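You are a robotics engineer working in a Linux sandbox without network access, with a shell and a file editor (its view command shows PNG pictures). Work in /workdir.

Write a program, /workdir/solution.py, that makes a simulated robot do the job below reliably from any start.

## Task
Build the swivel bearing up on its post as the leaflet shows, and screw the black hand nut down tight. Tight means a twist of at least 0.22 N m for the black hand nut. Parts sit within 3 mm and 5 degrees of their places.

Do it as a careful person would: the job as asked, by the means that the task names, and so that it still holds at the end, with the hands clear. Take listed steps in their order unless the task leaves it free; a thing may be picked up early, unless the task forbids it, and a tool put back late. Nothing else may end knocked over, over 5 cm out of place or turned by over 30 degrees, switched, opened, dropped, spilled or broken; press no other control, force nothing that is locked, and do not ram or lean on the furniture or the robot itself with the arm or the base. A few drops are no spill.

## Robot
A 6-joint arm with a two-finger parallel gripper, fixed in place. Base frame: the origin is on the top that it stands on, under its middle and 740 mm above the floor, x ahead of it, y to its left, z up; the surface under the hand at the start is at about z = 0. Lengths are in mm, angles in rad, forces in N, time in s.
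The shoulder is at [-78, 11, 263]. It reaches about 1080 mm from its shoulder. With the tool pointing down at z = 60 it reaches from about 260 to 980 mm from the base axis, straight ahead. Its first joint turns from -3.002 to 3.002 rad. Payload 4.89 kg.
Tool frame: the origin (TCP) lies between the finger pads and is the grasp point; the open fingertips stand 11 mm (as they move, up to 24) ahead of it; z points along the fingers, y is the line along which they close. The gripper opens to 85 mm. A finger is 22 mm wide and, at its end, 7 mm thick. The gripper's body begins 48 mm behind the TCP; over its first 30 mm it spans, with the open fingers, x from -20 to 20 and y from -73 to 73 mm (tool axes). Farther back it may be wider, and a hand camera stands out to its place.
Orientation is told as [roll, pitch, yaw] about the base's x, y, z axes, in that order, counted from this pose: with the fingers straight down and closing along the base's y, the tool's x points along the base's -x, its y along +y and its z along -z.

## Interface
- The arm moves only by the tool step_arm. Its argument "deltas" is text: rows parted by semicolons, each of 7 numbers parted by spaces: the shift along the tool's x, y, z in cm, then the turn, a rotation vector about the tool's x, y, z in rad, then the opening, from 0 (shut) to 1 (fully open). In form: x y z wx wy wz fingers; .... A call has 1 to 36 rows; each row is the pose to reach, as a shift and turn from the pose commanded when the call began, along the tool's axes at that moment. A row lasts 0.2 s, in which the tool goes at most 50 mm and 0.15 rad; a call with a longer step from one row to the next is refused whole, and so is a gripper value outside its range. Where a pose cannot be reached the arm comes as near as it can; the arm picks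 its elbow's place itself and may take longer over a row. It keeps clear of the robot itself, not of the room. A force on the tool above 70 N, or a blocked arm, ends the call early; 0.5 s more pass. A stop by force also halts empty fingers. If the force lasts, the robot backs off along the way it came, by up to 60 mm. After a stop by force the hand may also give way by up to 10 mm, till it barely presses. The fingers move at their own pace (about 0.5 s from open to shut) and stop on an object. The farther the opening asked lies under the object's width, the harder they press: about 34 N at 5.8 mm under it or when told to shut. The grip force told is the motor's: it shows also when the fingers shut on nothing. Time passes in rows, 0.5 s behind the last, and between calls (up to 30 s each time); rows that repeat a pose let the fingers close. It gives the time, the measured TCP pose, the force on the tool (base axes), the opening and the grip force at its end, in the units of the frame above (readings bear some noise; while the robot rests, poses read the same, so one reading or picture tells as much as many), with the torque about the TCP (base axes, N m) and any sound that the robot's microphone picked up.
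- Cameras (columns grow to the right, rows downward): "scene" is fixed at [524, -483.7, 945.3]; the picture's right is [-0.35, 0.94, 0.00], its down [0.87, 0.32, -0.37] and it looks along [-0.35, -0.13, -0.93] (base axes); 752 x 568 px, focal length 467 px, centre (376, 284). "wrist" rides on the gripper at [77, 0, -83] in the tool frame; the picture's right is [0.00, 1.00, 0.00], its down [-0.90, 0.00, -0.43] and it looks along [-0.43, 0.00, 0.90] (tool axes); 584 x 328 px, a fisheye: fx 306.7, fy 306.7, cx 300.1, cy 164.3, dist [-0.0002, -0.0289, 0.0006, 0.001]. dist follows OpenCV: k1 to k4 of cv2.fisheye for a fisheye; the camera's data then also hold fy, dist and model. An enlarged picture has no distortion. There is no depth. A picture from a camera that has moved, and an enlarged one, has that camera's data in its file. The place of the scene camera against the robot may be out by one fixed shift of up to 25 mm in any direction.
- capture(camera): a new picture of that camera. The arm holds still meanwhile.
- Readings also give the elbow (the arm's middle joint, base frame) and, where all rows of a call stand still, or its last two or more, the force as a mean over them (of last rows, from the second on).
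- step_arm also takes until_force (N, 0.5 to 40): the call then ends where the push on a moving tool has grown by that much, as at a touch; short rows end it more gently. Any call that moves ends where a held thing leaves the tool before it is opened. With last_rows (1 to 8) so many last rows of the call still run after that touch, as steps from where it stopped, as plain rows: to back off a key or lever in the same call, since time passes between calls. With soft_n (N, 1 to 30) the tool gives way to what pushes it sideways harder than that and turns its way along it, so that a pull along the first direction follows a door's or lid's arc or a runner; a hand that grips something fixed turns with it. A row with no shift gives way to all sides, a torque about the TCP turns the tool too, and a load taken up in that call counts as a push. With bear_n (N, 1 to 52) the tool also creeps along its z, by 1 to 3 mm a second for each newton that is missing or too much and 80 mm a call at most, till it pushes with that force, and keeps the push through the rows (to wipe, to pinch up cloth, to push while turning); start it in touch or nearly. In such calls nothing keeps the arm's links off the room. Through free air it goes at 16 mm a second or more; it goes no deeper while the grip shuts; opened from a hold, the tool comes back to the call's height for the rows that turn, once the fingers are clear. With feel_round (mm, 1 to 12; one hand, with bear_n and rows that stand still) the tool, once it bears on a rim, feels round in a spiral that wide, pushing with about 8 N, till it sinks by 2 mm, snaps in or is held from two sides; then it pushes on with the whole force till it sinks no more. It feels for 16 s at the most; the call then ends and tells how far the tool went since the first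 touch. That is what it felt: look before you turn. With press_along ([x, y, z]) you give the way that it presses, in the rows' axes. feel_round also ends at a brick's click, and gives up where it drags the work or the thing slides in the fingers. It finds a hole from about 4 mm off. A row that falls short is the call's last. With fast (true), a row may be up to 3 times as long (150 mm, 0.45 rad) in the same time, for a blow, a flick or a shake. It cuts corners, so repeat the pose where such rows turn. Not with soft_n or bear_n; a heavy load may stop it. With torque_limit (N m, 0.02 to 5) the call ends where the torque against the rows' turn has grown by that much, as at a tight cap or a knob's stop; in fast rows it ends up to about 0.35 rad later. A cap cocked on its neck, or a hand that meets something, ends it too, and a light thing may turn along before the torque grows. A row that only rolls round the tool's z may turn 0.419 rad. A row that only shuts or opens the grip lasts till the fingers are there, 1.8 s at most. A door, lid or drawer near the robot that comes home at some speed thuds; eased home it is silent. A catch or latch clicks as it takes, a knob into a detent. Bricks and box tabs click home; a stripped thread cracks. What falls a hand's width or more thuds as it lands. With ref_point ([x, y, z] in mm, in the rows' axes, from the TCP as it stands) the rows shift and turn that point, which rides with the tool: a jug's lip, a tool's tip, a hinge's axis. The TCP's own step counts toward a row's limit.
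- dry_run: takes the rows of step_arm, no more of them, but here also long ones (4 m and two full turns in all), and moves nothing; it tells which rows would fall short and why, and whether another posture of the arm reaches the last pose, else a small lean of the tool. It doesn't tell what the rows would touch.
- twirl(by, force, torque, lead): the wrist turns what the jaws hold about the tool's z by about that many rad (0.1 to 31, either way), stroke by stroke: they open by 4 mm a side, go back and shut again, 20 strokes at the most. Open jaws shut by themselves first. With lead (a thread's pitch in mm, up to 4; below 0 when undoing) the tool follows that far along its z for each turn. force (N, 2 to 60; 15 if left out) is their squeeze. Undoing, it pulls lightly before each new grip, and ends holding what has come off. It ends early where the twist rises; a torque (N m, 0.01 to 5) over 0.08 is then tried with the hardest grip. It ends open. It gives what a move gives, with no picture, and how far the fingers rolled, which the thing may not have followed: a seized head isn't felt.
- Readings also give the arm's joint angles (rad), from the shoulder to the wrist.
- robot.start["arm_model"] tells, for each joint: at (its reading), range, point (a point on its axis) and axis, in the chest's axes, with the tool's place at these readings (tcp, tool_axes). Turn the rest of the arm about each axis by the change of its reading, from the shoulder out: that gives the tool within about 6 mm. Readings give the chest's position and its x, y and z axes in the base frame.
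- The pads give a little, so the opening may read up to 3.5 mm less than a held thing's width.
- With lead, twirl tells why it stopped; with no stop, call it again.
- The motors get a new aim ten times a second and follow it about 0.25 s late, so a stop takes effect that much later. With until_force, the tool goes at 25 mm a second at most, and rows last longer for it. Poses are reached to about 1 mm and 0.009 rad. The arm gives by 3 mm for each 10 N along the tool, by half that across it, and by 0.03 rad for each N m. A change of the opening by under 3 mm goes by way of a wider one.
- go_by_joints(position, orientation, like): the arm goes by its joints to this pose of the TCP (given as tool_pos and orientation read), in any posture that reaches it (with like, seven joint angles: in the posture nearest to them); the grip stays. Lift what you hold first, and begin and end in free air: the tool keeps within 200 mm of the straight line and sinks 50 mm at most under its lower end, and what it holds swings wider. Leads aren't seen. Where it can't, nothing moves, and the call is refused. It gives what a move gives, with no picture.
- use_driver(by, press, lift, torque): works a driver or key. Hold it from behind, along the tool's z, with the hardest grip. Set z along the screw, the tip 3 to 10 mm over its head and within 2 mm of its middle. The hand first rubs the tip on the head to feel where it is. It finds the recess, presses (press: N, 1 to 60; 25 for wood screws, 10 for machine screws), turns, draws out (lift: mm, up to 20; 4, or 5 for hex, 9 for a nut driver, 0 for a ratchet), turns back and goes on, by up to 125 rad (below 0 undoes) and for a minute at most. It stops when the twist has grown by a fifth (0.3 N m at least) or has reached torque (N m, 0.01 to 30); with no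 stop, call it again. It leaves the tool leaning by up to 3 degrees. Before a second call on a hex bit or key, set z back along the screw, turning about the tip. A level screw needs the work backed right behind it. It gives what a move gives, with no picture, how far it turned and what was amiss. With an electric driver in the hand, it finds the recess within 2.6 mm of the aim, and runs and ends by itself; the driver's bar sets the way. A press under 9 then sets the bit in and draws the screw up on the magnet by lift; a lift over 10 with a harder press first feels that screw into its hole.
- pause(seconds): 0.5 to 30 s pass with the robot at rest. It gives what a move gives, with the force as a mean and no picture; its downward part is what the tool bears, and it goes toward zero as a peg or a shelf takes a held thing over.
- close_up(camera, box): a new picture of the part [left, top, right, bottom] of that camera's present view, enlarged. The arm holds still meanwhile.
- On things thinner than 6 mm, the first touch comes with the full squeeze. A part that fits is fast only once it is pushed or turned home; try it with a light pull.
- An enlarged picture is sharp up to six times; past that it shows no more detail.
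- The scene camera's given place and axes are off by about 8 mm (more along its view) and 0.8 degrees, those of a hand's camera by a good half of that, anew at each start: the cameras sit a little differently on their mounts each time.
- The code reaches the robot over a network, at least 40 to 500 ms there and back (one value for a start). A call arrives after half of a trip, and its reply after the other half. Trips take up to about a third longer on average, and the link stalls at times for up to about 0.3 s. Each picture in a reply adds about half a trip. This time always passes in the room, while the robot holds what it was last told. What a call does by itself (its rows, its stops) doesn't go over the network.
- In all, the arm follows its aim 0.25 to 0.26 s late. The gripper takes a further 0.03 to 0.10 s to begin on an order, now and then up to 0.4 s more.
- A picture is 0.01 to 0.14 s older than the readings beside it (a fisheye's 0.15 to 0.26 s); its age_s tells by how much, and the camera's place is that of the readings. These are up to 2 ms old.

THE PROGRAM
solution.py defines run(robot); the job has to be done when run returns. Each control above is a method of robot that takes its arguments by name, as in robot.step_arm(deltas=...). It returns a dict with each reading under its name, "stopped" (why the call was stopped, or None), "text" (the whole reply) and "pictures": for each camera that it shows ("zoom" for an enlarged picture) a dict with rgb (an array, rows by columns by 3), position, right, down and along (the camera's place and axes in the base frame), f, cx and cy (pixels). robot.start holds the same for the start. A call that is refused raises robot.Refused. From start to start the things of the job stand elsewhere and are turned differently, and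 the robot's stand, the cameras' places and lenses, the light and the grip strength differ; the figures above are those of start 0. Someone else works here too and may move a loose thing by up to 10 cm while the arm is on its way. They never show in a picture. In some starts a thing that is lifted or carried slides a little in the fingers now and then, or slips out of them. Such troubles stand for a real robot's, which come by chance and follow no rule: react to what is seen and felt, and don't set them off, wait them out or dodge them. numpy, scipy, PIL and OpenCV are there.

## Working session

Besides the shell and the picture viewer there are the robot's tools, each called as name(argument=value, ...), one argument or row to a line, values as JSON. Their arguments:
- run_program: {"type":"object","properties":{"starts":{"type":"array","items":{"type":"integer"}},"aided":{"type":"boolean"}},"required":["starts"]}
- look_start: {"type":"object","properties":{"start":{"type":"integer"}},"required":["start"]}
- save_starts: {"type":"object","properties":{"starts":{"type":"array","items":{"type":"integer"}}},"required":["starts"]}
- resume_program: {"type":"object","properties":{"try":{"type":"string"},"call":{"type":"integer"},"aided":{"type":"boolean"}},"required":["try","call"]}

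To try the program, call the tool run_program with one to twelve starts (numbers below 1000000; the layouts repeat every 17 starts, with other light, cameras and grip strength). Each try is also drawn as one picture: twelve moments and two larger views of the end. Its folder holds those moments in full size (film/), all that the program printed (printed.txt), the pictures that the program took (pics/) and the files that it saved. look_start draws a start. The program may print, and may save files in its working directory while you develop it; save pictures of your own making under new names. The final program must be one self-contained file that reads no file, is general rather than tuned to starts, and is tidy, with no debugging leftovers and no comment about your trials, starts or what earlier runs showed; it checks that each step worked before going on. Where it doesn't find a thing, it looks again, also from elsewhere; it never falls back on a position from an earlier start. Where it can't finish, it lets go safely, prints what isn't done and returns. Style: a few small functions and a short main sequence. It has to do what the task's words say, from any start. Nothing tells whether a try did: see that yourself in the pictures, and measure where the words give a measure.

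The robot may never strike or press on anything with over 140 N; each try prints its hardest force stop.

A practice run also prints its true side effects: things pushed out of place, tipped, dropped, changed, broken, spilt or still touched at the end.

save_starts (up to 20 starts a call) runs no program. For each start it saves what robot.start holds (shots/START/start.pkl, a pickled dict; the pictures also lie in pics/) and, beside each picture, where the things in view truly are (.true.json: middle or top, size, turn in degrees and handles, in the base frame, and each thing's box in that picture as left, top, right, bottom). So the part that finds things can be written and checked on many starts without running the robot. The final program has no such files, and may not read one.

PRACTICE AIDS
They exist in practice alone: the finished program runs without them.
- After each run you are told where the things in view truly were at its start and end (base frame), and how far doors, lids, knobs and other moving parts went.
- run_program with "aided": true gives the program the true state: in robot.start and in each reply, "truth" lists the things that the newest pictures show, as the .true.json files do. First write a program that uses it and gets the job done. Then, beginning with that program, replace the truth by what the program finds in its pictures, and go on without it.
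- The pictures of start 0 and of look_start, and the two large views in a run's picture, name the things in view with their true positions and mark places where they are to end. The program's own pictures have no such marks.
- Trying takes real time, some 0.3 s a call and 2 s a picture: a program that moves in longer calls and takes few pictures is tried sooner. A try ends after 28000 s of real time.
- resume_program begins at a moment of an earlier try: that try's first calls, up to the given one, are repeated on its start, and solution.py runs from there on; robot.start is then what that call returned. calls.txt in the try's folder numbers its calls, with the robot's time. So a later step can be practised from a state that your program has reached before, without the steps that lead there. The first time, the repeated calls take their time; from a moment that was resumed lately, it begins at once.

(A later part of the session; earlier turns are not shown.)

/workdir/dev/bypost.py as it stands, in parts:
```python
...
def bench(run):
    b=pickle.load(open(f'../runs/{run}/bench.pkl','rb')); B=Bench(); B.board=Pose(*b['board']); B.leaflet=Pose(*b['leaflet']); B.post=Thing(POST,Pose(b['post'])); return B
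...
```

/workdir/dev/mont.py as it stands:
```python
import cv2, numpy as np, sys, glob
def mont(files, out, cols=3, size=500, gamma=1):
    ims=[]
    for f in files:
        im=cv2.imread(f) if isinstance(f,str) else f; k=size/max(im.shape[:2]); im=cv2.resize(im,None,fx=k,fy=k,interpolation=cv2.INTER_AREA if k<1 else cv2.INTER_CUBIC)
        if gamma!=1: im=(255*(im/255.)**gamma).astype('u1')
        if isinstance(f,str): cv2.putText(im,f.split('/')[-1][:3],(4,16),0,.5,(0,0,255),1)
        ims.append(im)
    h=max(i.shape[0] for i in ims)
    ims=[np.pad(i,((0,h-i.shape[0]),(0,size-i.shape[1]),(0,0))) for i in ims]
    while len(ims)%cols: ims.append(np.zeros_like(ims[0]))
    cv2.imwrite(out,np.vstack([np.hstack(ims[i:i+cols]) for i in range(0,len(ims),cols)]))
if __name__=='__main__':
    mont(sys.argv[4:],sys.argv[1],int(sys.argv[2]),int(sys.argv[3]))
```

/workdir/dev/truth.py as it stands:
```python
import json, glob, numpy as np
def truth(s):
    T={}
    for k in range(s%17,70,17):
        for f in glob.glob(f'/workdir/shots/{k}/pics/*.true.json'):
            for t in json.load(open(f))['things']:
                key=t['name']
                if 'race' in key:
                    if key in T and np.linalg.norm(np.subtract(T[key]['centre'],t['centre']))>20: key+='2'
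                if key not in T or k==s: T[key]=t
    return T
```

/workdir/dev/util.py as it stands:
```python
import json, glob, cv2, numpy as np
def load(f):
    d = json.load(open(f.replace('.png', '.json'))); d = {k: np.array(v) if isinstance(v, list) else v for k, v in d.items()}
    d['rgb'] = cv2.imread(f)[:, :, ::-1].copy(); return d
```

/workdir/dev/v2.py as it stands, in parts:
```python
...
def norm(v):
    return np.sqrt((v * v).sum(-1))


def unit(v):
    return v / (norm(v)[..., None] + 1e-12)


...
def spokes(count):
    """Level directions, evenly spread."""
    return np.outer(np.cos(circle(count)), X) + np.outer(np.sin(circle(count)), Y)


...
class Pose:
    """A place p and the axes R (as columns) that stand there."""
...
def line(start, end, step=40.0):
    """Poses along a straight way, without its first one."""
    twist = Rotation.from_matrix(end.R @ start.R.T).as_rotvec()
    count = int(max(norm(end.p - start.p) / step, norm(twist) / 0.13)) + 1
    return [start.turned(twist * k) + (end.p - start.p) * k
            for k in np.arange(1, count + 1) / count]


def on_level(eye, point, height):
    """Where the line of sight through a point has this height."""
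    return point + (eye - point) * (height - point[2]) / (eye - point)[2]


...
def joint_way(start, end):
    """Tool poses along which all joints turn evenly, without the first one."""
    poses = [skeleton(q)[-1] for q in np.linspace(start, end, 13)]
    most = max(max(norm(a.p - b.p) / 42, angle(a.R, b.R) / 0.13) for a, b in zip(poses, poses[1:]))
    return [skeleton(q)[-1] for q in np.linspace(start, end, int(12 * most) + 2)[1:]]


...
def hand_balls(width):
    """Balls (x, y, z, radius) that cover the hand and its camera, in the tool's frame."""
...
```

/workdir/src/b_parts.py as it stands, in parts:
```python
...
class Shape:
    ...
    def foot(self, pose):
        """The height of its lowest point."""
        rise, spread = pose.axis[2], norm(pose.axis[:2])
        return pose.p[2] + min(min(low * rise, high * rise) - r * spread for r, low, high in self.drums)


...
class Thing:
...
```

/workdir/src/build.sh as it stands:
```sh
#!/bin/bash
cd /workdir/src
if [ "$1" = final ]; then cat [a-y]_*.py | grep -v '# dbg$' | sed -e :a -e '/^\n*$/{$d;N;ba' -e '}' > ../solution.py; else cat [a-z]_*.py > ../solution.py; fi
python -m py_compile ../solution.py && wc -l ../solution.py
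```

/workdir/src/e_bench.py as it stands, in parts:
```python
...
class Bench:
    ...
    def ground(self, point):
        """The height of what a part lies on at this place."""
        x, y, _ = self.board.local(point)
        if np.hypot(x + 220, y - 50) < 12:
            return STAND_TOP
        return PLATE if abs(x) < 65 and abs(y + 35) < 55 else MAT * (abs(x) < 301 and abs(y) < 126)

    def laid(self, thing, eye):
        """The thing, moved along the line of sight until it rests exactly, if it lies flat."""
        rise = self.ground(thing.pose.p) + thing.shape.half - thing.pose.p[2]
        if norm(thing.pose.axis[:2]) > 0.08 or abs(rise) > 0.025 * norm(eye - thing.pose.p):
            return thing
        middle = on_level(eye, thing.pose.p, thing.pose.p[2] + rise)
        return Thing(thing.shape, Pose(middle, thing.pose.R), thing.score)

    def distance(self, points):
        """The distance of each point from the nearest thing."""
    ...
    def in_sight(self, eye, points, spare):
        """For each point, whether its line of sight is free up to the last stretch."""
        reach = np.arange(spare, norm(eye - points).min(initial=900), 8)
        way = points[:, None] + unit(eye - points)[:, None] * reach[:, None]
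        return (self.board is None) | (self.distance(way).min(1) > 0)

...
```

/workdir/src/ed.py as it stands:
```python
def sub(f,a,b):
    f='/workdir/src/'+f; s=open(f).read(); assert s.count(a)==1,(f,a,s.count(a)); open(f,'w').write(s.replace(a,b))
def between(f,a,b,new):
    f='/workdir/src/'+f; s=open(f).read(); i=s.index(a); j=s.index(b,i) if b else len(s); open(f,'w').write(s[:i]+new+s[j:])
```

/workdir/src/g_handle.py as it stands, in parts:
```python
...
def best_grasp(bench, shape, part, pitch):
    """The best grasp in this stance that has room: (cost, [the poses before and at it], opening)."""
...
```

```bash
cd /workdir/src; cat e_bench.py f_look.py
```

```text
# --------------------------------------------------------------- the bench

class Bench:
    """What is known to stand on the table, and the room that it leaves the arm."""

    def __init__(self):
        self.board = self.leaflet = self.post = None
        self.loose, self.built, self.views = [], [], []

    def on_post(self, height):
        return self.post.pose.p * (X + Y) + height * Z

    def from_leaflet(self, points):
        x, y, z = np.moveaxis(self.leaflet.local(points), -1, 0)
        return np.max([0.5 * z - 0.866 * y - 5, abs(x) - 222, z - 270, y - 200], 0)

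    def ground(self, point):
        """The height of what a part lies on at this place."""
        x, y, _ = self.board.local(point)
        if np.hypot(x + 220, y - 50) < 12:
            return STAND_TOP
        return PLATE if abs(x) < 65 and abs(y + 35) < 55 else MAT * (abs(x) < 301 and abs(y) < 126)

    def laid(self, thing, eye):
        """The thing, moved along the line of sight until it rests exactly, if it lies flat."""
        rise = self.ground(thing.pose.p) + thing.shape.half - thing.pose.p[2]
        if norm(thing.pose.axis[:2]) > 0.08 or abs(rise) > 0.025 * norm(eye - thing.pose.p):
            return thing
        middle = on_level(eye, thing.pose.p, thing.pose.p[2] + rise)
        return Thing(thing.shape, Pose(middle, thing.pose.R), thing.score)

    def distance(self, points):
        """The distance of each point from the nearest thing."""
        gaps = [box_distance(points, (17, -40, 87), (138, 175, 14)),  # the robot's stand
                drum_distance(points - (60, 0, 0), 80, 0, 335),
                drum_distance(points - (-80, -170, 0), 30, 0, 2000)]
        if self.board is None:
            return np.min(gaps + [points[..., 2] - 290], 0)
        own = self.board.local(points) + MAT * Z
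        gaps += [own[..., 2], 602 + own[..., 0], 395 - own[..., 1],  # table and walls
                 box_distance(own, 0, (301, 126, MAT)),
                 box_distance(own, (0, -35, 0), (66, 56, PLATE)),  # the post's plate and its bolts
                 drum_distance(abs(own + 35 * Y) - (50, 40, 0), 7, 0, PLATE + 5),
                 drum_distance(own - (-220, 50, 0), 13, 0, STAND_TOP),  # the washer's stand
                 self.from_leaflet(points)]
        gaps += [thing.distance(points) for thing in [self.post] + self.built]
        gaps += [thing.distance(points) - 3 for thing in self.loose]
        return np.min(gaps, 0)

    def room(self, pose, width, load=None, shifts=0 * X):
        """The gaps left round the fingers and round the rest of the arm at this tool pose, for each shift."""
        q = joints_for(pose)
        if q is None:
            return np.full((2, *shifts.shape[:-1]), -99.0)
        elbow, first, second, third, _ = skeleton(q)
        links = np.vstack([np.linspace(elbow, first, 8), np.linspace(first, second, 3), third])
        balls = hand_balls(round(width, 1))
        if load:
            balls = np.vstack([balls, [*load.pose.p, load.shape.size]])
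        radii = np.r_[balls[:, 3], [45] * len(links)]
        gaps = self.distance(np.vstack([pose(balls[:, :3]), links]) + shifts[..., None, :]) - radii
        return np.array([gaps[..., radii == 0].min(-1), gaps[..., radii > 0].min(-1)])

    def in_sight(self, eye, points, spare):
        """For each point, whether its line of sight is free up to the last stretch."""
        reach = np.arange(spare, norm(eye - points).min(initial=900), 8)
        way = points[:, None] + unit(eye - points)[:, None] * reach[:, None]
        return (self.board is None) | (self.distance(way).min(1) > 0)

    def route(self, start, goal, width, load=None):
        """A free way for the tool: up, across by the joints and down. None if there is none."""
        ends = [self.room(pose, width, load).min() for pose in (start, goal)]
        for outward, height in product((0, 120), (0, 130, 220, 300, 380)):
            up, over = (pose + Z * max(0, height - pose.p[2]) + outward * unit((pose.p - SHOULDER) * (X + Y))
                        for pose in (start, goal))
            first, last = joints_for(up), joints_for(over)
            if first is None or last is None:
                continue
            legs = [(line(start, up), min(ends[0] - 1, 15)), (joint_way(first, last), min(*ends, 25) - 1),
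                    (line(over, goal), min(ends[1] - 1, 15))]
            if all(self.room(pose, width, load).min() >= least for leg, least in legs for pose in leg):
                return [pose for leg, _ in legs for pose in leg]

    def relist(self, things):
        """Keeps the best sightings: one for a place, and no more of a shape than there are."""
        self.loose = []
        for thing in sorted(things, key=lambda t: -t.score):
            count = sum(t.shape is thing.shape for t in self.built + self.loose)
            apart = all(norm(t.pose.p - thing.pose.p) > 26 for t in self.loose)
            if apart and thing.score > 0.2 and count < sum(shape is thing.shape for shape, _ in STACK):
                self.loose.append(thing)


# ----------------------------------------------------------------- looking

TILES = [(250, -160, 0), (0, -170, 0), (-280, -160, 0), (-280, 70, 0), (0, 60, 0), (270, 60, 0)]
FAR_TILES = [(x, y, 0) for x in (-450, 450) for y in (-270, 0, 250)] + [(-150, -300, 0), (150, -300, 0)]


def go_to_first(arm, bench, options, load=None):
    """Goes to the first tool pose that can be reached, and returns its option, or None.

    Each option is a list of poses: the one to go to, then those that must be possible from there.
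    """
    for poses in islice((poses for poses in options if not arm.was_refused(poses[-1])), 80):
        way = bench.route(arm.pose, poses[0], arm.width if load else max(arm.width, arm.opening), load)
        if way and arm.can_follow(way + poses[1:]):
            if not arm.follow(way + [poses[0]] * 3) and norm(arm.pose.p - poses[0].p) < 10:
                return poses
            if load:
                return None


def aim(arm, bench, point, radius, distance, slant, unlike=(), aside=0.0, across=0 * X):
    """Points the camera at the place round a point: at about this slant, unlike earlier pictures.

    With aside, the place comes to lie that far to one side of the picture;
    with across, the picture's long side keeps near that direction.
    """
    sight = toward(unit(SIGHT + aside * Y))
    wanted = point + np.array([0 * X] + [turn(Z * t) @ X * radius * k for t in circle(6) for k in (0.3, 0.7)])
    views = []
    for lean in sorted({0.0, 0.25, 0.5, 0.75, 1.0, slant}):
        for bearing in circle(12 if lean else 1):
            ray = turn(Z * bearing) @ turn(Y * lean) @ Z
            eye = point + ray * distance
            cost = 4 * abs(lean - slant) - 12 * bench.in_sight(eye, wanted, np.clip(radius, 45, 90)).mean()
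            cost += sum(4 * np.exp(-3 * angle(ray, unit(old.camera.p - point))) for old in unlike)
            for roll in circle(12):
                R = toward(ray) @ turn(Z * roll) @ DOWN @ sight.T
                pose = Pose(eye - R @ arm.mount.p, R)
                alike = sum(np.exp(-angle(R @ arm.mount.R, old.camera.R)) for old in unlike)
                awkward = angle(pose.axis, -Z) + 2 * abs(R[:, 0] @ across) + 0.4 * arm.travel_cost(pose)
                views.append((cost + 4 * alike + awkward, pose))
    views = [pose for cost, pose in sorted(views, key=lambda view: view[0]) if np.isfinite(cost)]
    return go_to_first(arm, bench, ([pose] for pose in views if bench.room(pose, arm.opening).min() > 20))


def overview(arm, bench):
    """A picture of the whole board from above, and the board's pose in it."""
    scene = Picture(arm.robot.start['pictures']['scene'])
    score, board = find_board(scene, 400 * X, 700, circle(60), 10)
    places = [board.p] * bool(score > 0.1) + [turn(Z * bearing) @ X * 420 for bearing in (-0.4, -1.1, 0.4, 1.1)]
    for _ in range(6):
        place = places.pop(0) if places else 400 * X
        if aim(arm, bench, place, 300, 720, 0, across=board.R[:, 0]):
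            picture = arm.capture()
            score, board = find_board(picture, place, 500, circle(90), 8)
            if score < 0.6: say('wrist board', score, board.p)  # dbg
            if score > 0.5 and picture.shows(board([[-280, 0, 0], [280, 0, 0], [0, 200, 0]])).all():
                return picture, board
            places = [board.p] * bool(score > 0.2) + places
    raise Stuck('the board was not found')


def measure_post(arm, bench):
    """Measures the post from several sides, and with it how the camera sits on the hand."""
    pictures, slopes, misses = [], [], []
    middle = bench.post.pose.p
    for distance, aside in [(330, 0), (240, 0.6), (240, -0.6), (220, 0), (280, 0.5), (280, -0.5), (260, 0), (300, 0)]:
        if len(pictures) < 5 and aim(arm, bench, middle, 90, distance, 0.6, pictures, aside):
            picture = arm.zoom(middle, 90)
            seen = locate(picture, POST, middle, [np.eye(3)], 30)
            if not seen or seen.score < 0.35: say('post', seen and seen.score)  # dbg
            if seen:
                pictures.append(picture)
                R, ray = picture.camera.R, seen.pose.p - picture.camera.p
                slopes += [np.r_[n[:2], -n @ R, -np.cross(ray, n) @ R] for n in np.eye(3)]
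                misses += list(seen.pose.p - middle)
    if len(pictures) < 3:
        raise Stuck('the post was not found')
    slopes = np.array(slopes)
    change = np.linalg.solve(slopes.T @ slopes + np.diag([0.01] * 5 + [1e4] * 3), slopes.T @ misses)
    for picture in pictures:
        picture.camera = picture.camera @ Pose(change[2:5], turn(change[5:]))
    bench.post = refine(pictures, Thing(POST, Pose(middle + [*change[:2], 0])), UPRIGHT, calibrate=True)
    arm.correction = pictures[0].given.inverse() @ pictures[0].camera
    say('POST', bench.post.score, bench.post.pose.p, arm.correction.p, np.degrees(Rotation.from_matrix(arm.correction.R).as_rotvec()))  # dbg


def map_bench(arm, bench):
    """Finds the board, the leaflet and the post."""
    picture, board = overview(arm, bench)
    yaw = np.arctan2(board.R[1, 0], board.R[0, 0])

    def fit_board():
        picture.camera = picture.given @ arm.correction
        bench.board = find_board(picture, board.p, 24, yaw + np.arange(-0.08, 0.08, 0.004), 2)[1]
        bench.leaflet = find_leaflet(picture, bench.board)
    fit_board()
    bench.post = Thing(POST, Pose(bench.board([0, -35, POST.half])))
    measure_post(arm, bench)
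    fit_board()
    bench.board += bench.post.pose.p - bench.board([0, -35, POST.half])


def scan(arm, bench, place, wanted=None, close=False):
    """Lists the parts round a place anew, each time from elsewhere; returns the picture and the wanted part."""
    place, radius = place * (X + Y) + 15 * Z, 115 if close else 190
    unlike = [picture for at, picture in bench.views if norm(at - place) < 30][-3:]
    if not aim(arm, bench, place, 30 if close else radius, 2.6 * radius, 0.5, unlike):
        return None, None
    picture = arm.zoom(place, radius)
    bench.views.append((place, picture))
    eye, earlier, bench.loose = picture.camera.p, bench.loose, []
    spots = round_spots(picture, place, radius)
    shapes = dict.fromkeys(shape for shape, _ in STACK[len(bench.built):])
    seen = [identify(picture, spot, shapes, wanted) for spot in spots[bench.in_sight(eye, spots, 20)]]
    seen = [t for t in seen if t and bench.from_leaflet(on_level(eye, t.pose.p, 13)) > 0
            and norm((t.pose.p - bench.post.pose.p)[:2]) > 30]
    for thing in earlier:
        if any(norm(t.pose.p - thing.pose.p) < 26 for t in seen):
            thing.score *= 0.8
        elif norm(thing.pose.p - place) < 0.8 * radius and bench.in_sight(eye, thing.pose.p[None], 10)[0]:
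            thing.score *= 0.4
    bench.relist(earlier + seen)
    return picture, best([t for t in seen if t.shape is wanted and norm(t.pose.p - place) < 150], 0.3)


def find(arm, bench, shape, near):
    """A loose part of this shape and the close picture that shows it, or None."""
    places = [near] + sorted(bench.board(TILES + FAR_TILES), key=lambda place: norm(place - near)) * 2
    while places:
        listed = best([t for t in bench.loose if t.shape is shape], 0)
        if not listed:
            scan(arm, bench, places.pop(0), shape)
            continue
        picture, thing = scan(arm, bench, listed.pose.p, shape, close=True)
        if thing:
            bench.loose = [t for t in bench.loose if norm(t.pose.p - thing.pose.p) > 26]
            return bench.laid(thing, picture.camera.p), picture
        say('  not there', shape.name, listed.pose.p, listed.score)  # dbg
        bench.loose = [t for t in bench.loose if t is not listed]
        places = [listed.pose.p] * bool(listed.score > 0.16) + places[:-1]


def seen_on_post(bench, picture, shape, height):
    """The part as this picture shows it on the post, in its place or above it, or None."""
    def unhidden(points):
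        return bench.in_sight(picture.camera.p, points, 2)
    found = []
    for z in np.arange(height, POST_TOP + shape.half + 12, 14):
        thing = locate(picture, shape, bench.on_post(z), leanings(shape, 0.25), 10, keep=unhidden)
        if thing and looks_like(picture, shape, thing.pose):
            ray, miss = thing.pose.p - picture.camera.p, (bench.on_post(z) - thing.pose.p)[:2]
            thing.pose += ray * np.clip(miss @ ray[:2] / (ray[:2] @ ray[:2]), -0.05, 0.05)
            on_axis = norm((bench.on_post(z) - thing.pose.p)[:2]) < 7
            if on_axis and shape.foot(thing.pose) > height - shape.half - 6:
                found.append(thing)
    return best(found, 0.53)


def seen_by_post(bench, picture, shape):
    """The part as this picture shows it at the foot of the post, where it may lean on the stack, or None."""
    places = bench.on_post(PLATE + 20) + 42 * spokes(8)
    guesses = [search(picture, shape, place, leanings(shape), 20) for place in places[picture.shows(places)]]
    beside = [t for t in fits([picture], sum(guesses, [])) if norm((t.pose.p - bench.post.pose.p)[:2]) > 22]
    return best([likeliest(picture, beside, PLATE + 20)], 0.5)


def look_at_post(arm, bench, shape, height):
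    """Looks for the part on or beside the post from up to three sides; returns it and the picture, or None."""
    pictures, found, middle = [], None, bench.on_post((height + POST_TOP) / 2)
    for slant in (0.75, 0.5, 0.75):
        if aim(arm, bench, middle, 45, 240, slant, pictures):
            pictures.append(arm.zoom(middle, 85))
            seen = seen_on_post(bench, pictures[-1], shape, height)
            say('  on post', *([seen.score, seen.pose.p - bench.on_post(height), np.degrees(angle(seen.pose.axis, Z))] if seen else [None]))  # dbg
            found = (seen, pictures[-1]) if seen else found
            if seen and seated(bench, seen, height):
                break
    beside = ((seen_by_post(bench, picture, shape), picture) for picture in pictures)
    return found or next((sighting for sighting in beside if sighting[0]), None)


def seated(bench, thing, height):
    miss = thing.pose.p - bench.on_post(height)
    return norm(miss[:2]) < 7 and miss[2] < 3 and norm(thing.pose.axis[:2]) < 0.09
```

```bash
cd /workdir/src; cat g_handle.py
```

```text
# ---------------------------------------------------------------- handling

STEEPEST = 1.3  # the most that the hand may lean while it holds a part upright


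@lru_cache(maxsize=None)
def grips(shape, pitch):
    """Places for the TCP in the part's frame when the hand leans so against it, and how poor each hold is."""
    R, tip = turn(Y * pitch) @ DOWN, fingertip(shape.width)
    length, for_turning = np.ptp(shape.band[:, 2]), shape is NUT and abs(pitch) < 0.1
    balls, places, costs = hand_balls(shape.width + 3), [], []
    for side, depth in product((0, -4, 4, -7, 7), np.arange(-21, 16, 1.0 if length < 10 else 3.0)):
        tool = Pose(shape.band.mean(0) - R @ [side, 0, tip - depth], R)
        x, _, z = tool.local(shape.band).T
        hold = np.mean((abs(x) < 9.5) & (z < tip) & (z > tip - 34)) * length / min(length, 24)
        free = (Thing(shape, Pose()).distance(tool(balls[:, :3])) - balls[:, 3]).min() > 0.9
        if free and hold > 0.35:
            places.append(tool.p)
            costs.append(4 * max(1 - hold, 0) + (1.0 if for_turning else 0.08) * abs(side) + 0.02 * abs(depth))
    return np.reshape(places, (-1, 3)), np.array(costs)


def stances(arm, thing):
    """Ways for the hand to stand to a part, the simplest first: (cost, the part's pose, pitch)."""
    shape, found = thing.shape, []
    axis = thing.pose.axis if norm(thing.pose.axis[:2]) > 0.06 else Z * np.sign(thing.pose.axis[2])
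    for sign, roll, pitch in product((1,) if shape.sided else (1, -1), circle(24), circle(32) - np.pi):
        part = Pose(thing.pose.p, toward(sign * axis) @ turn(Z * roll))
        tool = part @ Pose(R=turn(Y * pitch) @ DOWN)
        tilt = angle(tool.axis, -Z)
        if tilt < 1.2:
            later = pitch if abs(pitch) < STEEPEST else pitch - np.sign(pitch) * np.pi / 2
            detours = 2 * (abs(pitch) > STEEPEST) + (shape is NUT and abs(pitch) > 0.1)
            detours += 2 * (detours > 0 and later < -0.7)  # the camera would be in the way of setting it down
            edge_on = max(0, 0.6 - abs(unit(tool(arm.mount.p) - part.p) @ part.axis))
            found.append((4 * detours + abs(later) + 0.6 * tilt + 1.5 * (later ** 2 + tilt ** 2) + 2.5 * edge_on
                          + 0.3 * arm.travel_cost(tool), part, pitch))
    return sorted((stance for stance in found if np.isfinite(stance[0])), key=lambda stance: stance[0])


def best_grasp(bench, shape, part, pitch):
    """The best grasp in this stance that has room: (cost, [the poses before and at it], opening)."""
    places, costs = grips(shape, pitch)
    tool, shifts = part @ Pose(R=turn(Y * pitch) @ DOWN), places @ part.R.T
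    if len(places) and bench.room(tool + shifts[costs.argmin()], shape.width)[1] > -15:
        shut = bench.room(tool, shape.width, shifts=shifts)
        for spare, penalty in ((28, 0), (18, 0.4), (8, 1.5)):
            fingers, bulk = np.minimum(shut, bench.room(tool, min(shape.width + spare, 85), shifts=shifts))
            cramped = 0.8 * np.maximum(1.2 - fingers, 0) + 0.1 * np.maximum(20 - bulk, 0)
            total = np.where((fingers > 0.4) & (bulk > 2), costs + penalty + cramped, np.inf)
            grasp, opening = tool + shifts[total.argmin()], shape.width + min(spare, 18)
            ways = np.array([lift * Z - back * tool.axis for lift in (0, 12) for back in range(0, 80, 10)])
            if np.isfinite(total.min()) and bench.room(grasp, opening, shifts=ways).min() > 0.4:
                yield total.min(), [grasp + -70 * tool.axis, grasp], opening


def grasps(arm, bench, thing):
    """Ways to take a part, the best first; the fingers' opening is set for each."""
    queue = []
    for least, part, pitch in stances(arm, thing) + [(np.inf, None, None)]:
        while queue and queue[0][0] < least + 0.7:
            _, poses, arm.opening = queue.pop(0)
            if not arm.was_refused(poses[-1]):
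                yield poses
        if part:
            queue += [(least + cost, *rest) for cost, *rest in best_grasp(bench, thing.shape, part, pitch)]
            queue.sort(key=lambda option: option[0])


def close_in(arm, bench, thing, picture):
    """Stands before a part and measures it again; returns it and the pose to grip it, or None."""
    shape = thing.shape
    for _ in range(3):
        if not go_to_first(arm, bench, grasps(arm, bench, thing)):
            say('  no grasp')  # dbg
            break
        near = arm.zoom(thing.pose.p, 60)
        guesses = search(near, shape, thing.pose.p, leanings(shape), 20) + [thing]
        seen = likeliest(near, fits([near], guesses), POST_TOP + 9)
        if not seen or seen.score < 0.35:
            say('  gone', seen and seen.score)  # dbg
            break
        both = likeliest(near, fits([picture, near], guesses + [seen]), POST_TOP + 9)
        seen = both if both and rate(near, shape, both.pose) > 0.8 * seen.score else seen
        thing = bench.laid(top_told(near, seen, thing) if shape is NUT else seen, near.camera.p)
        tell(arm, '  near', thing, seen)  # dbg
        for before, grasp in grasps(arm, bench, thing):
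            if norm(before.p - arm.pose.p) > 25 or angle(before.R, arm.pose.R) > 0.3:
                break
            if arm.can_follow(line(arm.pose, before) + [grasp]):
                arm.move(before)
                return thing, grasp
        picture = near
    return thing, None


def take_off(arm, load):
    """Lifts the nut from the post, undoing it for as long as the thread holds it."""
    for _ in range(5):
        arm.set_fingers(NUT.width - 9)
        say('  take off', arm.pose.p, arm.width)  # dbg
        if not (arm.creep(arm.pose + 25 * Z, 8) and arm.holds(NUT)):
            return
        arm.twirl(-20)
    let_go(arm, load, 60 * Z)
    raise Stuck('the nut binds on the thread')


def take(arm, bench, thing, grasp):
    """Goes on to this grasp, grips the part and lifts it; returns it in the tool's frame, or None."""
    shape, opening = thing.shape, arm.opening
    arm.move(arm.pose + -3 * grasp.axis if arm.creep(grasp, 6) else grasp)
    if norm(arm.pose.p - grasp.p) < 7:
        arm.set_fingers(shape.width - 9)
        say('  grip', arm.width, arm.pose.p - grasp.p, 'tilt', angle(grasp.axis, -Z), 'pitch', angle(grasp.axis, -thing.pose.axis), arm.force)  # dbg
        if arm.holds(shape):
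            load = Thing(shape, arm.pose.inverse() @ thing.pose)
            threaded = norm((thing.pose.p - bench.post.pose.p)[:2]) < 10
            if threaded and shape is NUT:
                take_off(arm, load)
            up = arm.pose + (12 + threaded * (POST_TOP - shape.foot(thing.pose))) * Z
            arm.follow(line(arm.pose, up, 6) + line(up, up + -60 * up.axis, 20))
            return load
        arm.set_fingers(opening)
    arm.move(grasp + -70 * grasp.axis)


def pull_out(arm, bench, hub, eye):
    """Takes a hub that has rolled against something by its ends, and lays it where there is room."""
    lying = Thing(LYING_HUB, Pose(on_level(eye, hub.pose.p, bench.ground(hub.pose.p) + LYING_HUB.half)))
    by_ends = (poses for poses in grasps(arm, bench, lying) if abs(poses[1].R[:, 1] @ hub.pose.axis) > 0.985)
    poses = go_to_first(arm, bench, by_ends)
    say('  pull out', lying.pose.p, bool(poses))  # dbg
    load = poses and take(arm, bench, lying, poses[1])
    if load:
        set_down(arm, bench, load)
    return bool(load)


def pick(arm, bench, thing, picture):
    """Measures, grips and lifts a part; returns it in the tool's frame, or None."""
    thing, grasp = close_in(arm, bench, thing, picture)
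    if grasp:
        load = take(arm, bench, thing, grasp)
        if load:
            return load
    elif thing.shape is HUB and abs(thing.pose.axis[2]) < 0.17 and pull_out(arm, bench, thing, picture.camera.p):
        return None
    bench.relist(bench.loose + [Thing(thing.shape, thing.pose, 0.25)])


def look_in_hand(arm, load):
    """The held part as it lies in the fingers now."""
    def off_pads(points):
        x, y, _ = arm.pose.local(points).T
        return (abs(y) < arm.width / 2 - 2) | (x > 14)
    guess = arm.pose @ load.pose
    picture = arm.zoom(guess.p, 50)
    seen = locate(picture, load.shape, guess.p, guess.R @ leanings(load.shape, 0.7), 15, keep=off_pads)
    if seen: tell(arm, '  hand', seen, Thing(load.shape, guess))  # dbg
    else: say('  hand: not seen')  # dbg
    return Thing(load.shape, arm.pose.inverse() @ seen.pose) if seen else load


def holding(arm, load, place, lean=0.0):
    """Tool poses that hold the part at a place, upright or leaning so much, the nearest first."""
    axis = load.pose.axis * (1 if load.shape.sided or load.pose.axis[2] < 0 else -1)
    axes = [turn(Z * yaw) @ toward(axis).T @ turn(Y * lean) for yaw in circle(24)]
    poses = [Pose(place - R @ load.pose.p, R) for R in axes if -R[2, 2] > np.cos(STEEPEST)]
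    return sorted(poses, key=arm.travel_cost)


def free_depth(bench, tool, width, most):
    """How far the hand can go down from this pose, and open there."""
    depths = np.linspace(0, most, int(most) + 2)
    free = np.min([bench.room(tool, w, shifts=-np.outer(depths, Z)) for w in (width, width + 12)], (0, 1)) > 1
    return depths[max(np.cumprod(free).sum() - 1, 0)]


def let_go(arm, load, away):
    arm.set_fingers(load.shape.width + 12)
    arm.move(arm.pose + away)


def set_down(arm, bench, load):
    """Puts the held part on a free place, upright or else on its side, to be taken anew."""
    shape = load.shape
    places = bench.board([(x, y, z) for x in range(-240, 241, 40)
                          for y, z in ((-70, 0), (0, 0), (70, 0), (-190, -MAT))])
    free = [p for p in places if bench.distance(p + 12 * Z + grid(50, 10)).min() > 10]
    free.sort(key=lambda p: norm(p - arm.pose.p) + 3 * max(0, 480 - norm(p)))

    def options():
        for lean, place in product((0, 1.57, -1.57, 1.72, -1.72, 1.9, -1.9), free[:8]):
            depth = 70 - (shape.drums[0][0] if lean else shape.half)
            for tool in holding(arm, load, place + 70 * Z, lean):
                if free_depth(bench, tool, shape.width, depth) > depth - 5:
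                    yield [tool, tool + -depth * Z]
    poses = go_to_first(arm, bench, options(), load)
    say('  set down', poses and poses[1].p)  # dbg
    if arm.holds(shape):
        depth = arm.pose.p[2] - poses[1].p[2] + 15 if poses else free_depth(bench, arm.pose, shape.width, 300)
        arm.creep(arm.pose + -depth * Z, 4)
        bench.relist(bench.loose + [Thing(shape, arm.pose @ load.pose, 0.5)])
        let_go(arm, load, 5 * Z - 70 * arm.pose.axis)
```

```bash
cd /workdir/src; cat h_main.py z_debug.py
```

```text
# ----------------------------------------------------------------- the job

def centre_over_post(arm, bench, load):
    """Holds the part upright over the post; returns it as it lies in the fingers, or None."""
    for _ in range(3):
        above = bench.on_post(POST_TOP + 20 + load.shape.half)
        depth = 36 if load.shape in (WASHER, NUT) else 60
        options = ([tool, tool + -depth * Z] for tool in holding(arm, load, above)
                   if free_depth(bench, tool, load.shape.width, depth) > depth - 11)
        if not (arm.holds(load.shape) and go_to_first(arm, bench, options, load) and arm.holds(load.shape)):
            return None
        load = look_in_hand(arm, load)
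        axis = arm.pose.R @ load.pose.axis
        if norm(axis[:2]) < 0.2:
            R = toward(axis * np.sign(axis[2])).T @ arm.pose.R
            for height in (0, -12):
                arm.move(Pose(above + height * Z - R @ load.pose.p, R))
            return load


def slide_on(arm, bench, load, height):
    """Lowers the part over the post as far as the hand has room, and lets it slide home."""
    start = arm.pose
    middle = start(load.pose.p)
    goal = start + (bench.on_post(middle[2]) - middle)
    goal += -free_depth(bench, goal, load.shape.width, middle[2] - height) * Z
    if arm.creep(goal, 9) and arm.pose.p[2] > goal.p[2] + 2 and arm.holds(load.shape):
        say('  blocked', arm.pose.p - goal.p)  # dbg
        arm.feel_down()
    say('  slid', arm.pose(load.pose.p) - bench.on_post(height), arm.pose.p - goal.p)  # dbg
    threaded = arm.pose.p[2] < goal.p[2] + 6
    if threaded:
        let_go(arm, load, (start.p[2] - arm.pose.p[2] + 15) * Z)
    else:
        arm.move(start + 12 * Z)
    return threaded


def screw_on(arm, bench, load, height):
    """Sets the nut on the thread and turns it until it is tight; takes it off if it binds or finds no thread."""
    def over_seat():
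        return arm.pose(load.pose.p)[2] - height

    def at(over):
        return arm.pose + (bench.on_post(height + over) - arm.pose(load.pose.p))
    arm.creep(at(5), 4)
    if not arm.holds(NUT):
        return False
    arm.feel_down()
    say('  nut felt', arm.pose(load.pose.p) - bench.on_post(height), arm.force)  # dbg
    if over_seat() > 3:
        for _ in range(4):
            twist = arm.twirl(20)
            say('  twirl', twist, over_seat(), arm.force)  # dbg
            if twist >= TIGHT or over_seat() < -4:
                break
        if twist >= TIGHT and over_seat() < 4:
            print(f'The nut stopped at a twist of {twist:.2f} N m.')
            let_go(arm, load, 60 * Z)
            return True
        arm.move(at(np.clip(over_seat(), 2, 8)))  # with the fingertips clear of the washer
    take_off(arm, load)
    return False


def fit(arm, bench, load, height):
    """Puts the held part on the post; if that fails, sets it down to be taken anew."""
    is_nut = load.shape is NUT
    for _ in range(1 if is_nut else 4):
        held = centre_over_post(arm, bench, load)
        load = held or load
        askew = norm(load.pose.p[:2]) > 2 or norm(load.pose.axis[:2]) > 0.07
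        if not held or is_nut and askew:
            break
        if (screw_on if is_nut else slide_on)(arm, bench, load, height):
            return True
    if arm.holds(load.shape):
        print(f'Setting the {load.shape.name} down for a better grip.')
        set_down(arm, bench, load)
    else:
        print(f'The {load.shape.name} slipped from the fingers.')
    return False


def add_part(arm, bench, shape, height):
    """Fetches a part and builds it in, again and again until it is seen in its place; the nut must be tight too."""
    near, on_post = bench.post.pose.p, None
    for _ in range(15):
        sighting = on_post or find(arm, bench, shape, near)
        if sighting: tell(arm, shape.name, sighting[0])  # dbg
        load = sighting and pick(arm, bench, *sighting)
        fitted = load and fit(arm, bench, load, height)
        if sighting and not load:
            print(f'The {shape.name} was not gripped; looking again.')
        near = arm.pose.p
        left_at_post = load and norm((near - bench.post.pose.p)[:2]) < 50
        on_post = (left_at_post or not sighting) and look_at_post(arm, bench, shape, height)
        if on_post and seated(bench, on_post[0], height) and (fitted or shape is not NUT):
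            bench.built.append(Thing(shape, Pose(bench.on_post(height))))
            return
        if not (sighting or on_post):
            raise Stuck(f'the {shape.name} was not found')
        if shape is NUT and load and not on_post:
            check_washer(arm, bench)
    raise Stuck(f'the {shape.name} could not be put in its place')


def check_washer(arm, bench):
    """Puts the washer back if it has come off with the nut."""
    washer = bench.built.pop()
    if look_at_post(arm, bench, WASHER, washer.pose.p[2]):
        bench.built.append(washer)
    else:
        add_part(arm, bench, WASHER, washer.pose.p[2])


def withdraw(arm):
    """Lowers whatever is still held until it rests, lets go and draws the hand back."""
    if arm.opening < arm.width - 3:
        arm.creep(arm.pose + -arm.pose.p[2] * Z, 4)
        arm.set_fingers(min(arm.width + 15, 85))
    arm.creep(arm.pose + -70 * arm.pose.axis, 10)


def run(robot):
    arm, bench = Arm(robot), Bench()
    try:
        arm.unfold()
        map_bench(arm, bench)
        for place in bench.board(TILES):
            scan(arm, bench, place)
        for shape, height in STACK:
            add_part(arm, bench, shape, height)
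        print('The bearing is built and the nut is tight.')
    except (Stuck, robot.Refused) as trouble:
        withdraw(arm)
        print(f'Stopped: {trouble}. Not done:', ', '.join(shape.name for shape, _ in STACK[len(bench.built):]))




import pickle, time
LOG = []; TRUE = {}; OUT = []
def fmt(a):
    return ' '.join('%.2f' % x if isinstance(x, (float, np.floating)) else '[' + ' '.join('%.2f' % v if np.abs(x).max() <= 1.01 else '%.1f' % v for v in x) + ']' if isinstance(x, np.ndarray) else str(x) for x in a)
def say(*a):
    OUT.append('%d %s' % (len(LOG), fmt(a)))
    open('notes.txt', 'w').write('\n'.join(OUT) + '\n')
def tell(arm, label, thing, other=None):
    word = {RACE: 'race', CAGE: 'cage', WHITE: 'white', HUB: 'hub', BLUE: 'blue', WASHER: 'washer', NUT: 'nut'}[thing.shape]
    true = sorted((t for t in TRUE.get('now') or [] if word in t['name']), key=lambda t: norm(thing.pose.p - t['centre']))
    say(label, thing.score, thing.pose.p, 'lean %.0f' % np.degrees(angle(thing.pose.axis, Z)),
        *(['err', thing.pose.p - true[0]['centre'], 'true lean', true[0]['tilt']] if true else []),
        *(['vs', other.score, other.pose.p - thing.pose.p, '%.1f' % np.degrees(angle(thing.pose.axis, other.pose.axis))] if other else []))
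class Spy:
    def __init__(self, robot): self.robot = robot; self.start = robot.start; self.Refused = robot.Refused; self.calls = 0
    def __getattr__(self, name):
        def call(**k):
            r = getattr(self.robot, name)(**k); self.calls += 1
            if r.get('truth'): TRUE['now'] = r['truth']['things'] if isinstance(r['truth'], dict) else r['truth']
            if 't' in r: TRUE['t'] = r['t']
            if name == 'twirl': say('   rolled', r.get('fingers rolled'), r.get('strokes'), r['stopped'], np.array(r['wrist_torque']))
            for l in r['text'].split('\n'):
                if 'sound' in l or 'heard' in l: say('  SOUND', l)
            return r
        return call
_run = run
_zoom = Arm.zoom
def _logged(self, point, radius):
    p = _zoom(self, point, radius); LOG.append(dict(point=point, radius=radius, tool=(self.pose.p, self.pose.R), corr=(self.correction.p, self.correction.R), width=self.width, truth=TRUE.get('now'), call=self.robot.calls)); return p
Arm.zoom = _logged
_map = map_bench
def map_bench(arm, bench):
    _map(arm, bench)
    pickle.dump(dict(board=(bench.board.p, bench.board.R), leaflet=(bench.leaflet.p, bench.leaflet.R), post=bench.post.pose.p), open('bench.pkl', 'wb'))
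def run(robot):
    spy = Spy(robot)
    try: _run(spy)
    finally:
        pickle.dump(LOG, open('log.pkl', 'wb')); print('cpu %.0f' % time.process_time(), 'calls', spy.calls, 'pics', len(LOG), 't', TRUE.get('t'))

INJECT = 'lean'
RNG = np.random.default_rng(int(time.time()))
if INJECT == 'offset':
    _hand = look_in_hand
    def look_in_hand(arm, load):
        t = _hand(arm, load); off = turn(Z * RNG.uniform(0, 6.3)) @ X * RNG.uniform(1.8, 3.0); say('  inject', off)
        TRUE['off'] = off
        return t
    _on = Bench.on_post
    def on_post(self, height):
        import sys
        return _on(self, height) + (TRUE.get('off', 0) if sys._getframe(1).f_code.co_name in ('slide_on', 'screw_on', 'centre_over_post') else 0)
    Bench.on_post = on_post

if INJECT == 'drop':
    _go = go_to_first
    DROPPED = set()
    def go_to_first(arm, bench, options, load=None):
        key = len(bench.built)
        if not load or key in DROPPED: return _go(arm, bench, options, load)
        DROPPED.add(key)
        if RNG.random() < (0.5 if key < 3 else 0.0): return _go(arm, bench, options, load)
        follow = arm.follow
        def slip(poses, **k):
            n = int(RNG.integers(0, len(poses) - 1)); follow(poses[:n + 1])
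            keep = arm.opening; arm.opening = load.shape.width + 6
            follow([arm.pose] * 3); arm.opening = keep; follow([arm.pose] * 3)
            say('  DROP', load.shape.name, arm.pose.p); return 'dropped'
        arm.follow = slip
        try: return _go(arm, bench, options, load)
        finally: del arm.follow

if INJECT == 'undo':
    _tw = Arm.twirl
    def _twirl(self, by):
        if not TRUE.get('once'): TRUE['once'] = 1; _tw(self, 10); return 0.6
        return _tw(self, by)
    Arm.twirl = _twirl

if INJECT == 'flip':
    _told, _screw = top_told, screw_on
    def top_told(picture, nut, earlier):
        t = _told(picture, nut, earlier)
        edge = abs(unit(nut.pose.local(picture.camera.p))[2]) <= 0.3
        return t if TRUE.get('tried') or edge else t.turned_over()
    def screw_on(arm, bench, load, height):
        TRUE['tried'] = 1
        return _screw(arm, bench, load, height)

if INJECT == 'loose':
    _screw = screw_on
    def screw_on(arm, bench, load, height):
        if TRUE.get('tried'): return _screw(arm, bench, load, height)
        TRUE['tried'] = 1
        arm.creep(arm.pose + (bench.on_post(height + 5) - arm.pose(load.pose.p)), 4); arm.feel_down()
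        arm.twirl(25); let_go(arm, load, 60 * Z); return False


if INJECT == 'wall':
    STACK.insert(0, STACK.pop(4))
    _pick, _set = pick, set_down
    def pick(arm, bench, thing, picture):
        if TRUE.get('tried'):
            load = _pick(arm, bench, thing, picture)
            if load: raise Stuck('test over: gripped')
            return
        TRUE['tried'] = 1
        global set_down
        def set_down(arm, bench, load):
            def options():
                for _ in range(30):
                    place = bench.board([-575, RNG.uniform(-250, -50), 22.3 - MAT])
                    for tool in holding(arm, load, place + 70 * Z):
                        if abs(tool.R[:, 1] @ bench.board.R[:, 1]) > 0.99 and free_depth(bench, tool, 56, 70) > 66: yield [tool, tool + -70 * Z]
            poses = go_to_first(arm, bench, options(), load); say('  WALL', poses and poses[1].p)
            if poses:
                arm.creep(poses[1] + -3 * Z, 4); arm.creep(arm.pose + (Z - 15 * bench.board.R[:, 0]), 4); let_go(arm, load, 5 * Z - 70 * arm.pose.axis)
            else: _set(arm, bench, load)
        _st = globals()['stances']
        globals()['stances'] = lambda arm, t: [s for s in _st(arm, t) if 0.5 < -s[2] < 0.7]
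        pull_out(arm, bench, thing, picture.camera.p)
        globals()['stances'] = _st
        set_down = _set

if INJECT == 'lean':
    DROPPED = set()
    def dropper(f):
        def g(arm, bench, load, height):
            key = len(bench.built)
            if key in DROPPED or len(DROPPED) > 7: return f(arm, bench, load, height)
            DROPPED.add(key)
            if RNG.random() < 0.45 or load.shape is HUB: return f(arm, bench, load, height)
            arm.move(arm.pose + turn(Z * RNG.uniform(0, 6.3)) @ X * (load.shape.drums[0][0] + RNG.uniform(12, 20)))
            arm.move(arm.pose + -max(0, free_depth(bench, arm.pose, load.shape.width, arm.pose(load.pose.p)[2] - height - 12) - 5) * Z)
            keep = arm.opening; arm.set_fingers(load.shape.width + 8); arm.move(arm.pose + 90 * Z); arm.set_fingers(keep)
            say('  DROP', load.shape.name, arm.pose.p); return False
        return g
    slide_on, screw_on = dropper(slide_on), dropper(screw_on)
```

```bash
cd /workdir; ls; ls -d */ ; ls runs 2>/dev/null | tail -20; cat dev/sumry.sh; cat dev/off.py | head -60
```

```text
__pycache__
dev
pics
runs
shots
solution.py
solution_test.py
src
start0
__pycache__/
dev/
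pics/
runs/
shots/
src/
start0/
035_start1032
036_start1025
037_start1026
037_start1027
038_start1025
038_start1027
038_start1029
039_start1025
039_start1029
040_start0
040_start16
040_start6
041_start16
041_start6
042_start16
042_start6
043_start1
043_start13
043_start4
043_start8
#!/bin/bash
# usage: sumry.sh 024  -> only unusual lines
for d in /workdir/runs/$1_*; do echo "== $(basename $d): $(tr '\n' ' ' < $d/printed.txt | cut -c1-200) dry $(grep -c dry $d/notes.txt)"; grep -E "gone|no grasp|not there|set down|blocked|SOUND|not seen|on post None|wrist board|^[0-9]+ post|stop " $d/notes.txt | grep -v -E "as much as was|torque asked" | cut -c1-${2:-150} | head -${3:-10}; done
import pickle
import sys; sys.path.insert(0,'/workdir')
from solution import *
import solution as S
from truth import truth
from util import load
from mont import mont
import glob, time
def pics(run):
    log=pickle.load(open(f'../runs/{run}/log.pkl','rb')); fs=sorted(glob.glob(f'../runs/{run}/pics/*_zoom.png'))
    out=[]
    for f,l in zip(fs,log):
        p=Picture(load(f),Pose(*l['corr'])); p.log=l; p.file=f; out.append(p)
    return out
def draw(p,things,k=2,crop=True,pad=20):
    im=(255*(p.rgb[:,:,::-1]/255)**.7).astype('u1'); im=cv2.resize(im,None,fx=k,fy=k,interpolation=2); U=[]
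    for t in things:
        uv=p.pixel(t.shape.seen_from(p.camera.p,t.pose)[0])*k; U.append(uv)
        for u,v in uv: cv2.circle(im,(int(u),int(v)),1,(0,0,255),-1)
    if not crop: return im
    uv=np.vstack(U); lo=np.clip(uv.min(0)-pad,0,len(im)-50).astype(int); n=int((uv.max(0)-lo).max()+pad)
    return im[lo[1]:lo[1]+n,lo[0]:lo[0]+n]
def deg(R): return np.degrees(Rotation.from_matrix(R).as_rotvec())
```

```bash
cd /workdir/runs/043_start1; cat printed.txt; grep -n -B14 -A12 "set down None" notes.txt | cut -c1-220; ls; python - <<'E'
import pickle; print(pickle.load(open('bench.pkl','rb')))
E
```

```text
The steel race slipped from the fingers.
The brass ball cage was not gripped; looking again.
The brass ball cage slipped from the fingers.
The blue upper bush slipped from the fingers.
Setting the blue upper bush down for a better grip.
The washer slipped from the fingers.
The black hand nut slipped from the fingers.
The black hand nut was not gripped; looking again.
The black hand nut was not gripped; looking again.
The black hand nut was not gripped; looking again.
The black hand nut was not gripped; looking again.
The black hand nut was not gripped; looking again.
Setting the black hand nut down for a better grip.
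Setting the black hand nut down for a better grip.
Setting the black hand nut down for a better grip.
Setting the black hand nut down for a better grip.
The nut stopped at a twist of 0.60 N m.
The bearing is built and the nut is tight.
cpu 559 calls 559 pics 109 t 1597.9
117-91   ring 0.91 7.50
118-91   near 0.59 [514.9 -258.6 39.4] lean 154 err [-1.1 0.4 -0.6] true lean 154 vs 0.59 [0.00 0.00 0.00] 180.0
119-92   ring 0.82 7.50
120-92   near 0.58 [514.9 -258.5 39.5] lean 155 err [-1.1 0.5 -0.5] true lean 154 vs 0.58 [0.00 0.00 0.00] 180.0
121-92   grip 39.20 [0.04 0.02 0.25] tilt 0.64 pitch 2.95 [0.20 0.20 0.50]
122-92   set down [636.3 -210.7 32.4]
123-92   stop stopped in row 15: the force on the tool changed by as much as was ask [636.6 -210.3 32.7] [-1.1 -0.8 0.4] 39.20
124-93   on post 0.73 [0.32 -0.55 -0.89] 0.86
125-94 black hand nut 0.54 [632.2 -219.9 30.9] lean 90 err [-0.76 0.11 -0.05] true lean 90
126-95   ring 0.93 8.22
127-95   near 0.56 [631.6 -219.9 30.3] lean 90 err [-1.4 0.1 -0.7] true lean 90 vs 0.56 [0.00 0.00 0.00] 0.0
128-95   grip 39.40 [0.4 -0.2 1.3] tilt 0.78 pitch 0.79 [-0.30 0.80 0.60]
129-96   hand 0.83 [467.2 -260.3 176.8] lean 2 err [-0.80 0.66 0.83] true lean 1 vs 1.00 [1.3 0.1 -0.3] 1.7
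130-96   stop stopped in row 4: the force on the tool passed its limit at 80 N (the  [500.0 -272.3 165.7] [-10.1 -1.8 -3.3] 41.00
131:96   set down None
132-97   on post 0.85 [0.56 0.31 -0.10] 1.06
133-98 black hand nut 0.63 [527.8 -258.9 33.9] lean 12 err [-1.2 0.1 -1.1] true lean 169
134-99   ring 0.91 7.47
135-99   near 0.60 [527.9 -258.9 33.9] lean 168 err [-1.1 0.1 -1.1] true lean 169 vs 0.60 [0.00 0.00 0.00] 180.0
136-100   ring -0.71 7.47
137-100   near 0.59 [527.4 -258.8 33.0] lean 168 err [-1.6 0.2 -2.0] true lean 169 vs 0.59 [0.00 0.00 0.00] 0.0
138-100   grip 38.80 [1.2 -0.6 1.4] tilt 0.58 pitch 2.75 [3.9 -1.3 4.0]
139-100   set down [621.1 -239.1 31.2]
140-100   stop stopped in row 15: the force on the tool changed by as much as was ask [620.3 -241.3 30.0] [0.4 0.4 1.9] 38.80
141-101   on post 0.85 [0.38 0.22 -0.36] 1.11
142-102 black hand nut 0.52 [630.4 -229.2 30.8] lean 90 err [-0.56 0.81 -0.22] true lean 90
143-103   ring 0.93 8.22
bench.pkl
calls.txt
film
film.png
log.pkl
notes.txt
pics
printed.txt
solution.py
{'board': (array([ 469.07414347, -294.20583656,   10.99679201]), array([[-0.999992  ,  0.00399999,  0.        ],
       [-0.00399999, -0.999992  ,  0.        ],
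       [ 0.        ,  0.        ,  1.        ]])), 'leaflet': (array([ 551.73927803, -451.63852096,    0.        ]), array([[-0.999992  ,  0.00399999,  0.        ],
       [-0.00399999, -0.999992  ,  0.        ],
       [ 0.        ,  0.        ,  1.        ]])), 'post': array([ 468.93414384, -259.20611656,   78.99679201])}
```

```bash
cd /workdir/runs/043_start1; grep -n -i "force" calls.txt | head; tail -5 calls.txt | cut -c1-400
```

```text
555 1592.8 s step_arm
556 1594.4 s step_arm
557 1594.8 s dry_run
558 1597.9 s step_arm
559 1598.2 s close_up
```

```bash
cd /workdir/src && python - <<'E'
from ed import *
sub('e_bench.py', '''            legs = [(line(start, up), min(ends[0] - 1, 15)), (joint_way(first, last), min(*ends, 25) - 1),
                    (line(over, goal), min(ends[1] - 1, 15))]''',
'''            legs = [(line(start, up), min(ends[0] - 1, 15)),
                    ([up] + joint_way(first, last), np.clip(min(ends) - 1, 8, 24)),
                    (line(over, goal), min(ends[1] - 1, 15))]''')
between('e_bench.py', '    def laid(self', '    def distance(self', '''    def laid(self, thing, eye):
        """The thing, moved a little along the line of sight until it rests exactly, if it lies flat or seems sunk."""
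        shape, pose = thing.shape, thing.pose
        rise = self.ground(pose.p) + shape.half - pose.p[2]
        if norm(pose.axis[:2]) > 0.08:
            lowest = pose.p + shape.drums[0][0] * pose.axis[2] * unit(pose.axis * (X + Y))
            rise = max(self.ground(lowest) - shape.foot(pose), 0)
        if abs(rise) > 0.025 * norm(eye - pose.p):
            return thing
        return Thing(shape, Pose(on_level(eye, pose.p, pose.p[2] + rise), pose.R), thing.score)

''')
sub('g_handle.py', '''    balls, places, costs = hand_balls(shape.width + 3), [], []
''', '''    balls, places, costs = hand_balls(shape.width + 3), [], []
    balls = np.vstack([balls, balls[balls[:, 3] == 0] * [0.5, 1, 1, 1]])  # dense enough for a thin flange
''')
sub('g_handle.py', '''    queue = []
    for least''', '''    def hidden(tool):
        return 1 - bench.in_sight(tool(arm.mount.p), thing.pose.p + 12 * spokes(5), thing.shape.size + 5).mean()
    queue = []
    for least''')
sub('g_handle.py', '''            queue += [(least + cost, *rest) for cost, *rest in best_grasp(bench, thing.shape, part, pitch)]
''', '''            queue += [(least + cost + 5 * hidden(poses[0]), poses, opening)
                      for cost, poses, opening in best_grasp(bench, thing.shape, part, pitch)]
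''')
E
cat ed.py; sed -n 20,40p e_bench.py; ./build.sh
```

```text
def sub(f,a,b):
    f='/workdir/src/'+f; s=open(f).read(); assert s.count(a)==1,(f,a,s.count(a)); open(f,'w').write(s.replace(a,b))
def between(f,a,b,new):
    f='/workdir/src/'+f; s=open(f).read(); i=s.index(a); j=s.index(b,i) if b else len(s); open(f,'w').write(s[:i]+new+s[j:])
        if np.hypot(x + 220, y - 50) < 12:
            return STAND_TOP
        return PLATE if abs(x) < 65 and abs(y + 35) < 55 else MAT * (abs(x) < 301 and abs(y) < 126)

    def laid(self, thing, eye):
        """The thing, moved a little along the line of sight until it rests exactly, if it lies flat or seems sunk."""
        shape, pose = thing.shape, thing.pose
        rise = self.ground(pose.p) + shape.half - pose.p[2]
        if norm(pose.axis[:2]) > 0.08:
            lowest = pose.p + shape.drums[0][0] * pose.axis[2] * unit(pose.axis * (X + Y))
            rise = max(self.ground(lowest) - shape.foot(pose), 0)
        if abs(rise) > 0.025 * norm(eye - pose.p):
            return thing
        return Thing(shape, Pose(on_level(eye, pose.p, pose.p[2] + rise), pose.R), thing.score)

    def distance(self, points):
        """The distance of each point from the nearest thing."""
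        gaps = [box_distance(points, (17, -40, 87), (138, 175, 14)),  # the robot's stand
                drum_distance(points - (60, 0, 0), 80, 0, 335),
                drum_distance(points - (-80, -170, 0), 30, 0, 2000)]
        if self.board is None:
1436 ../solution.py
```

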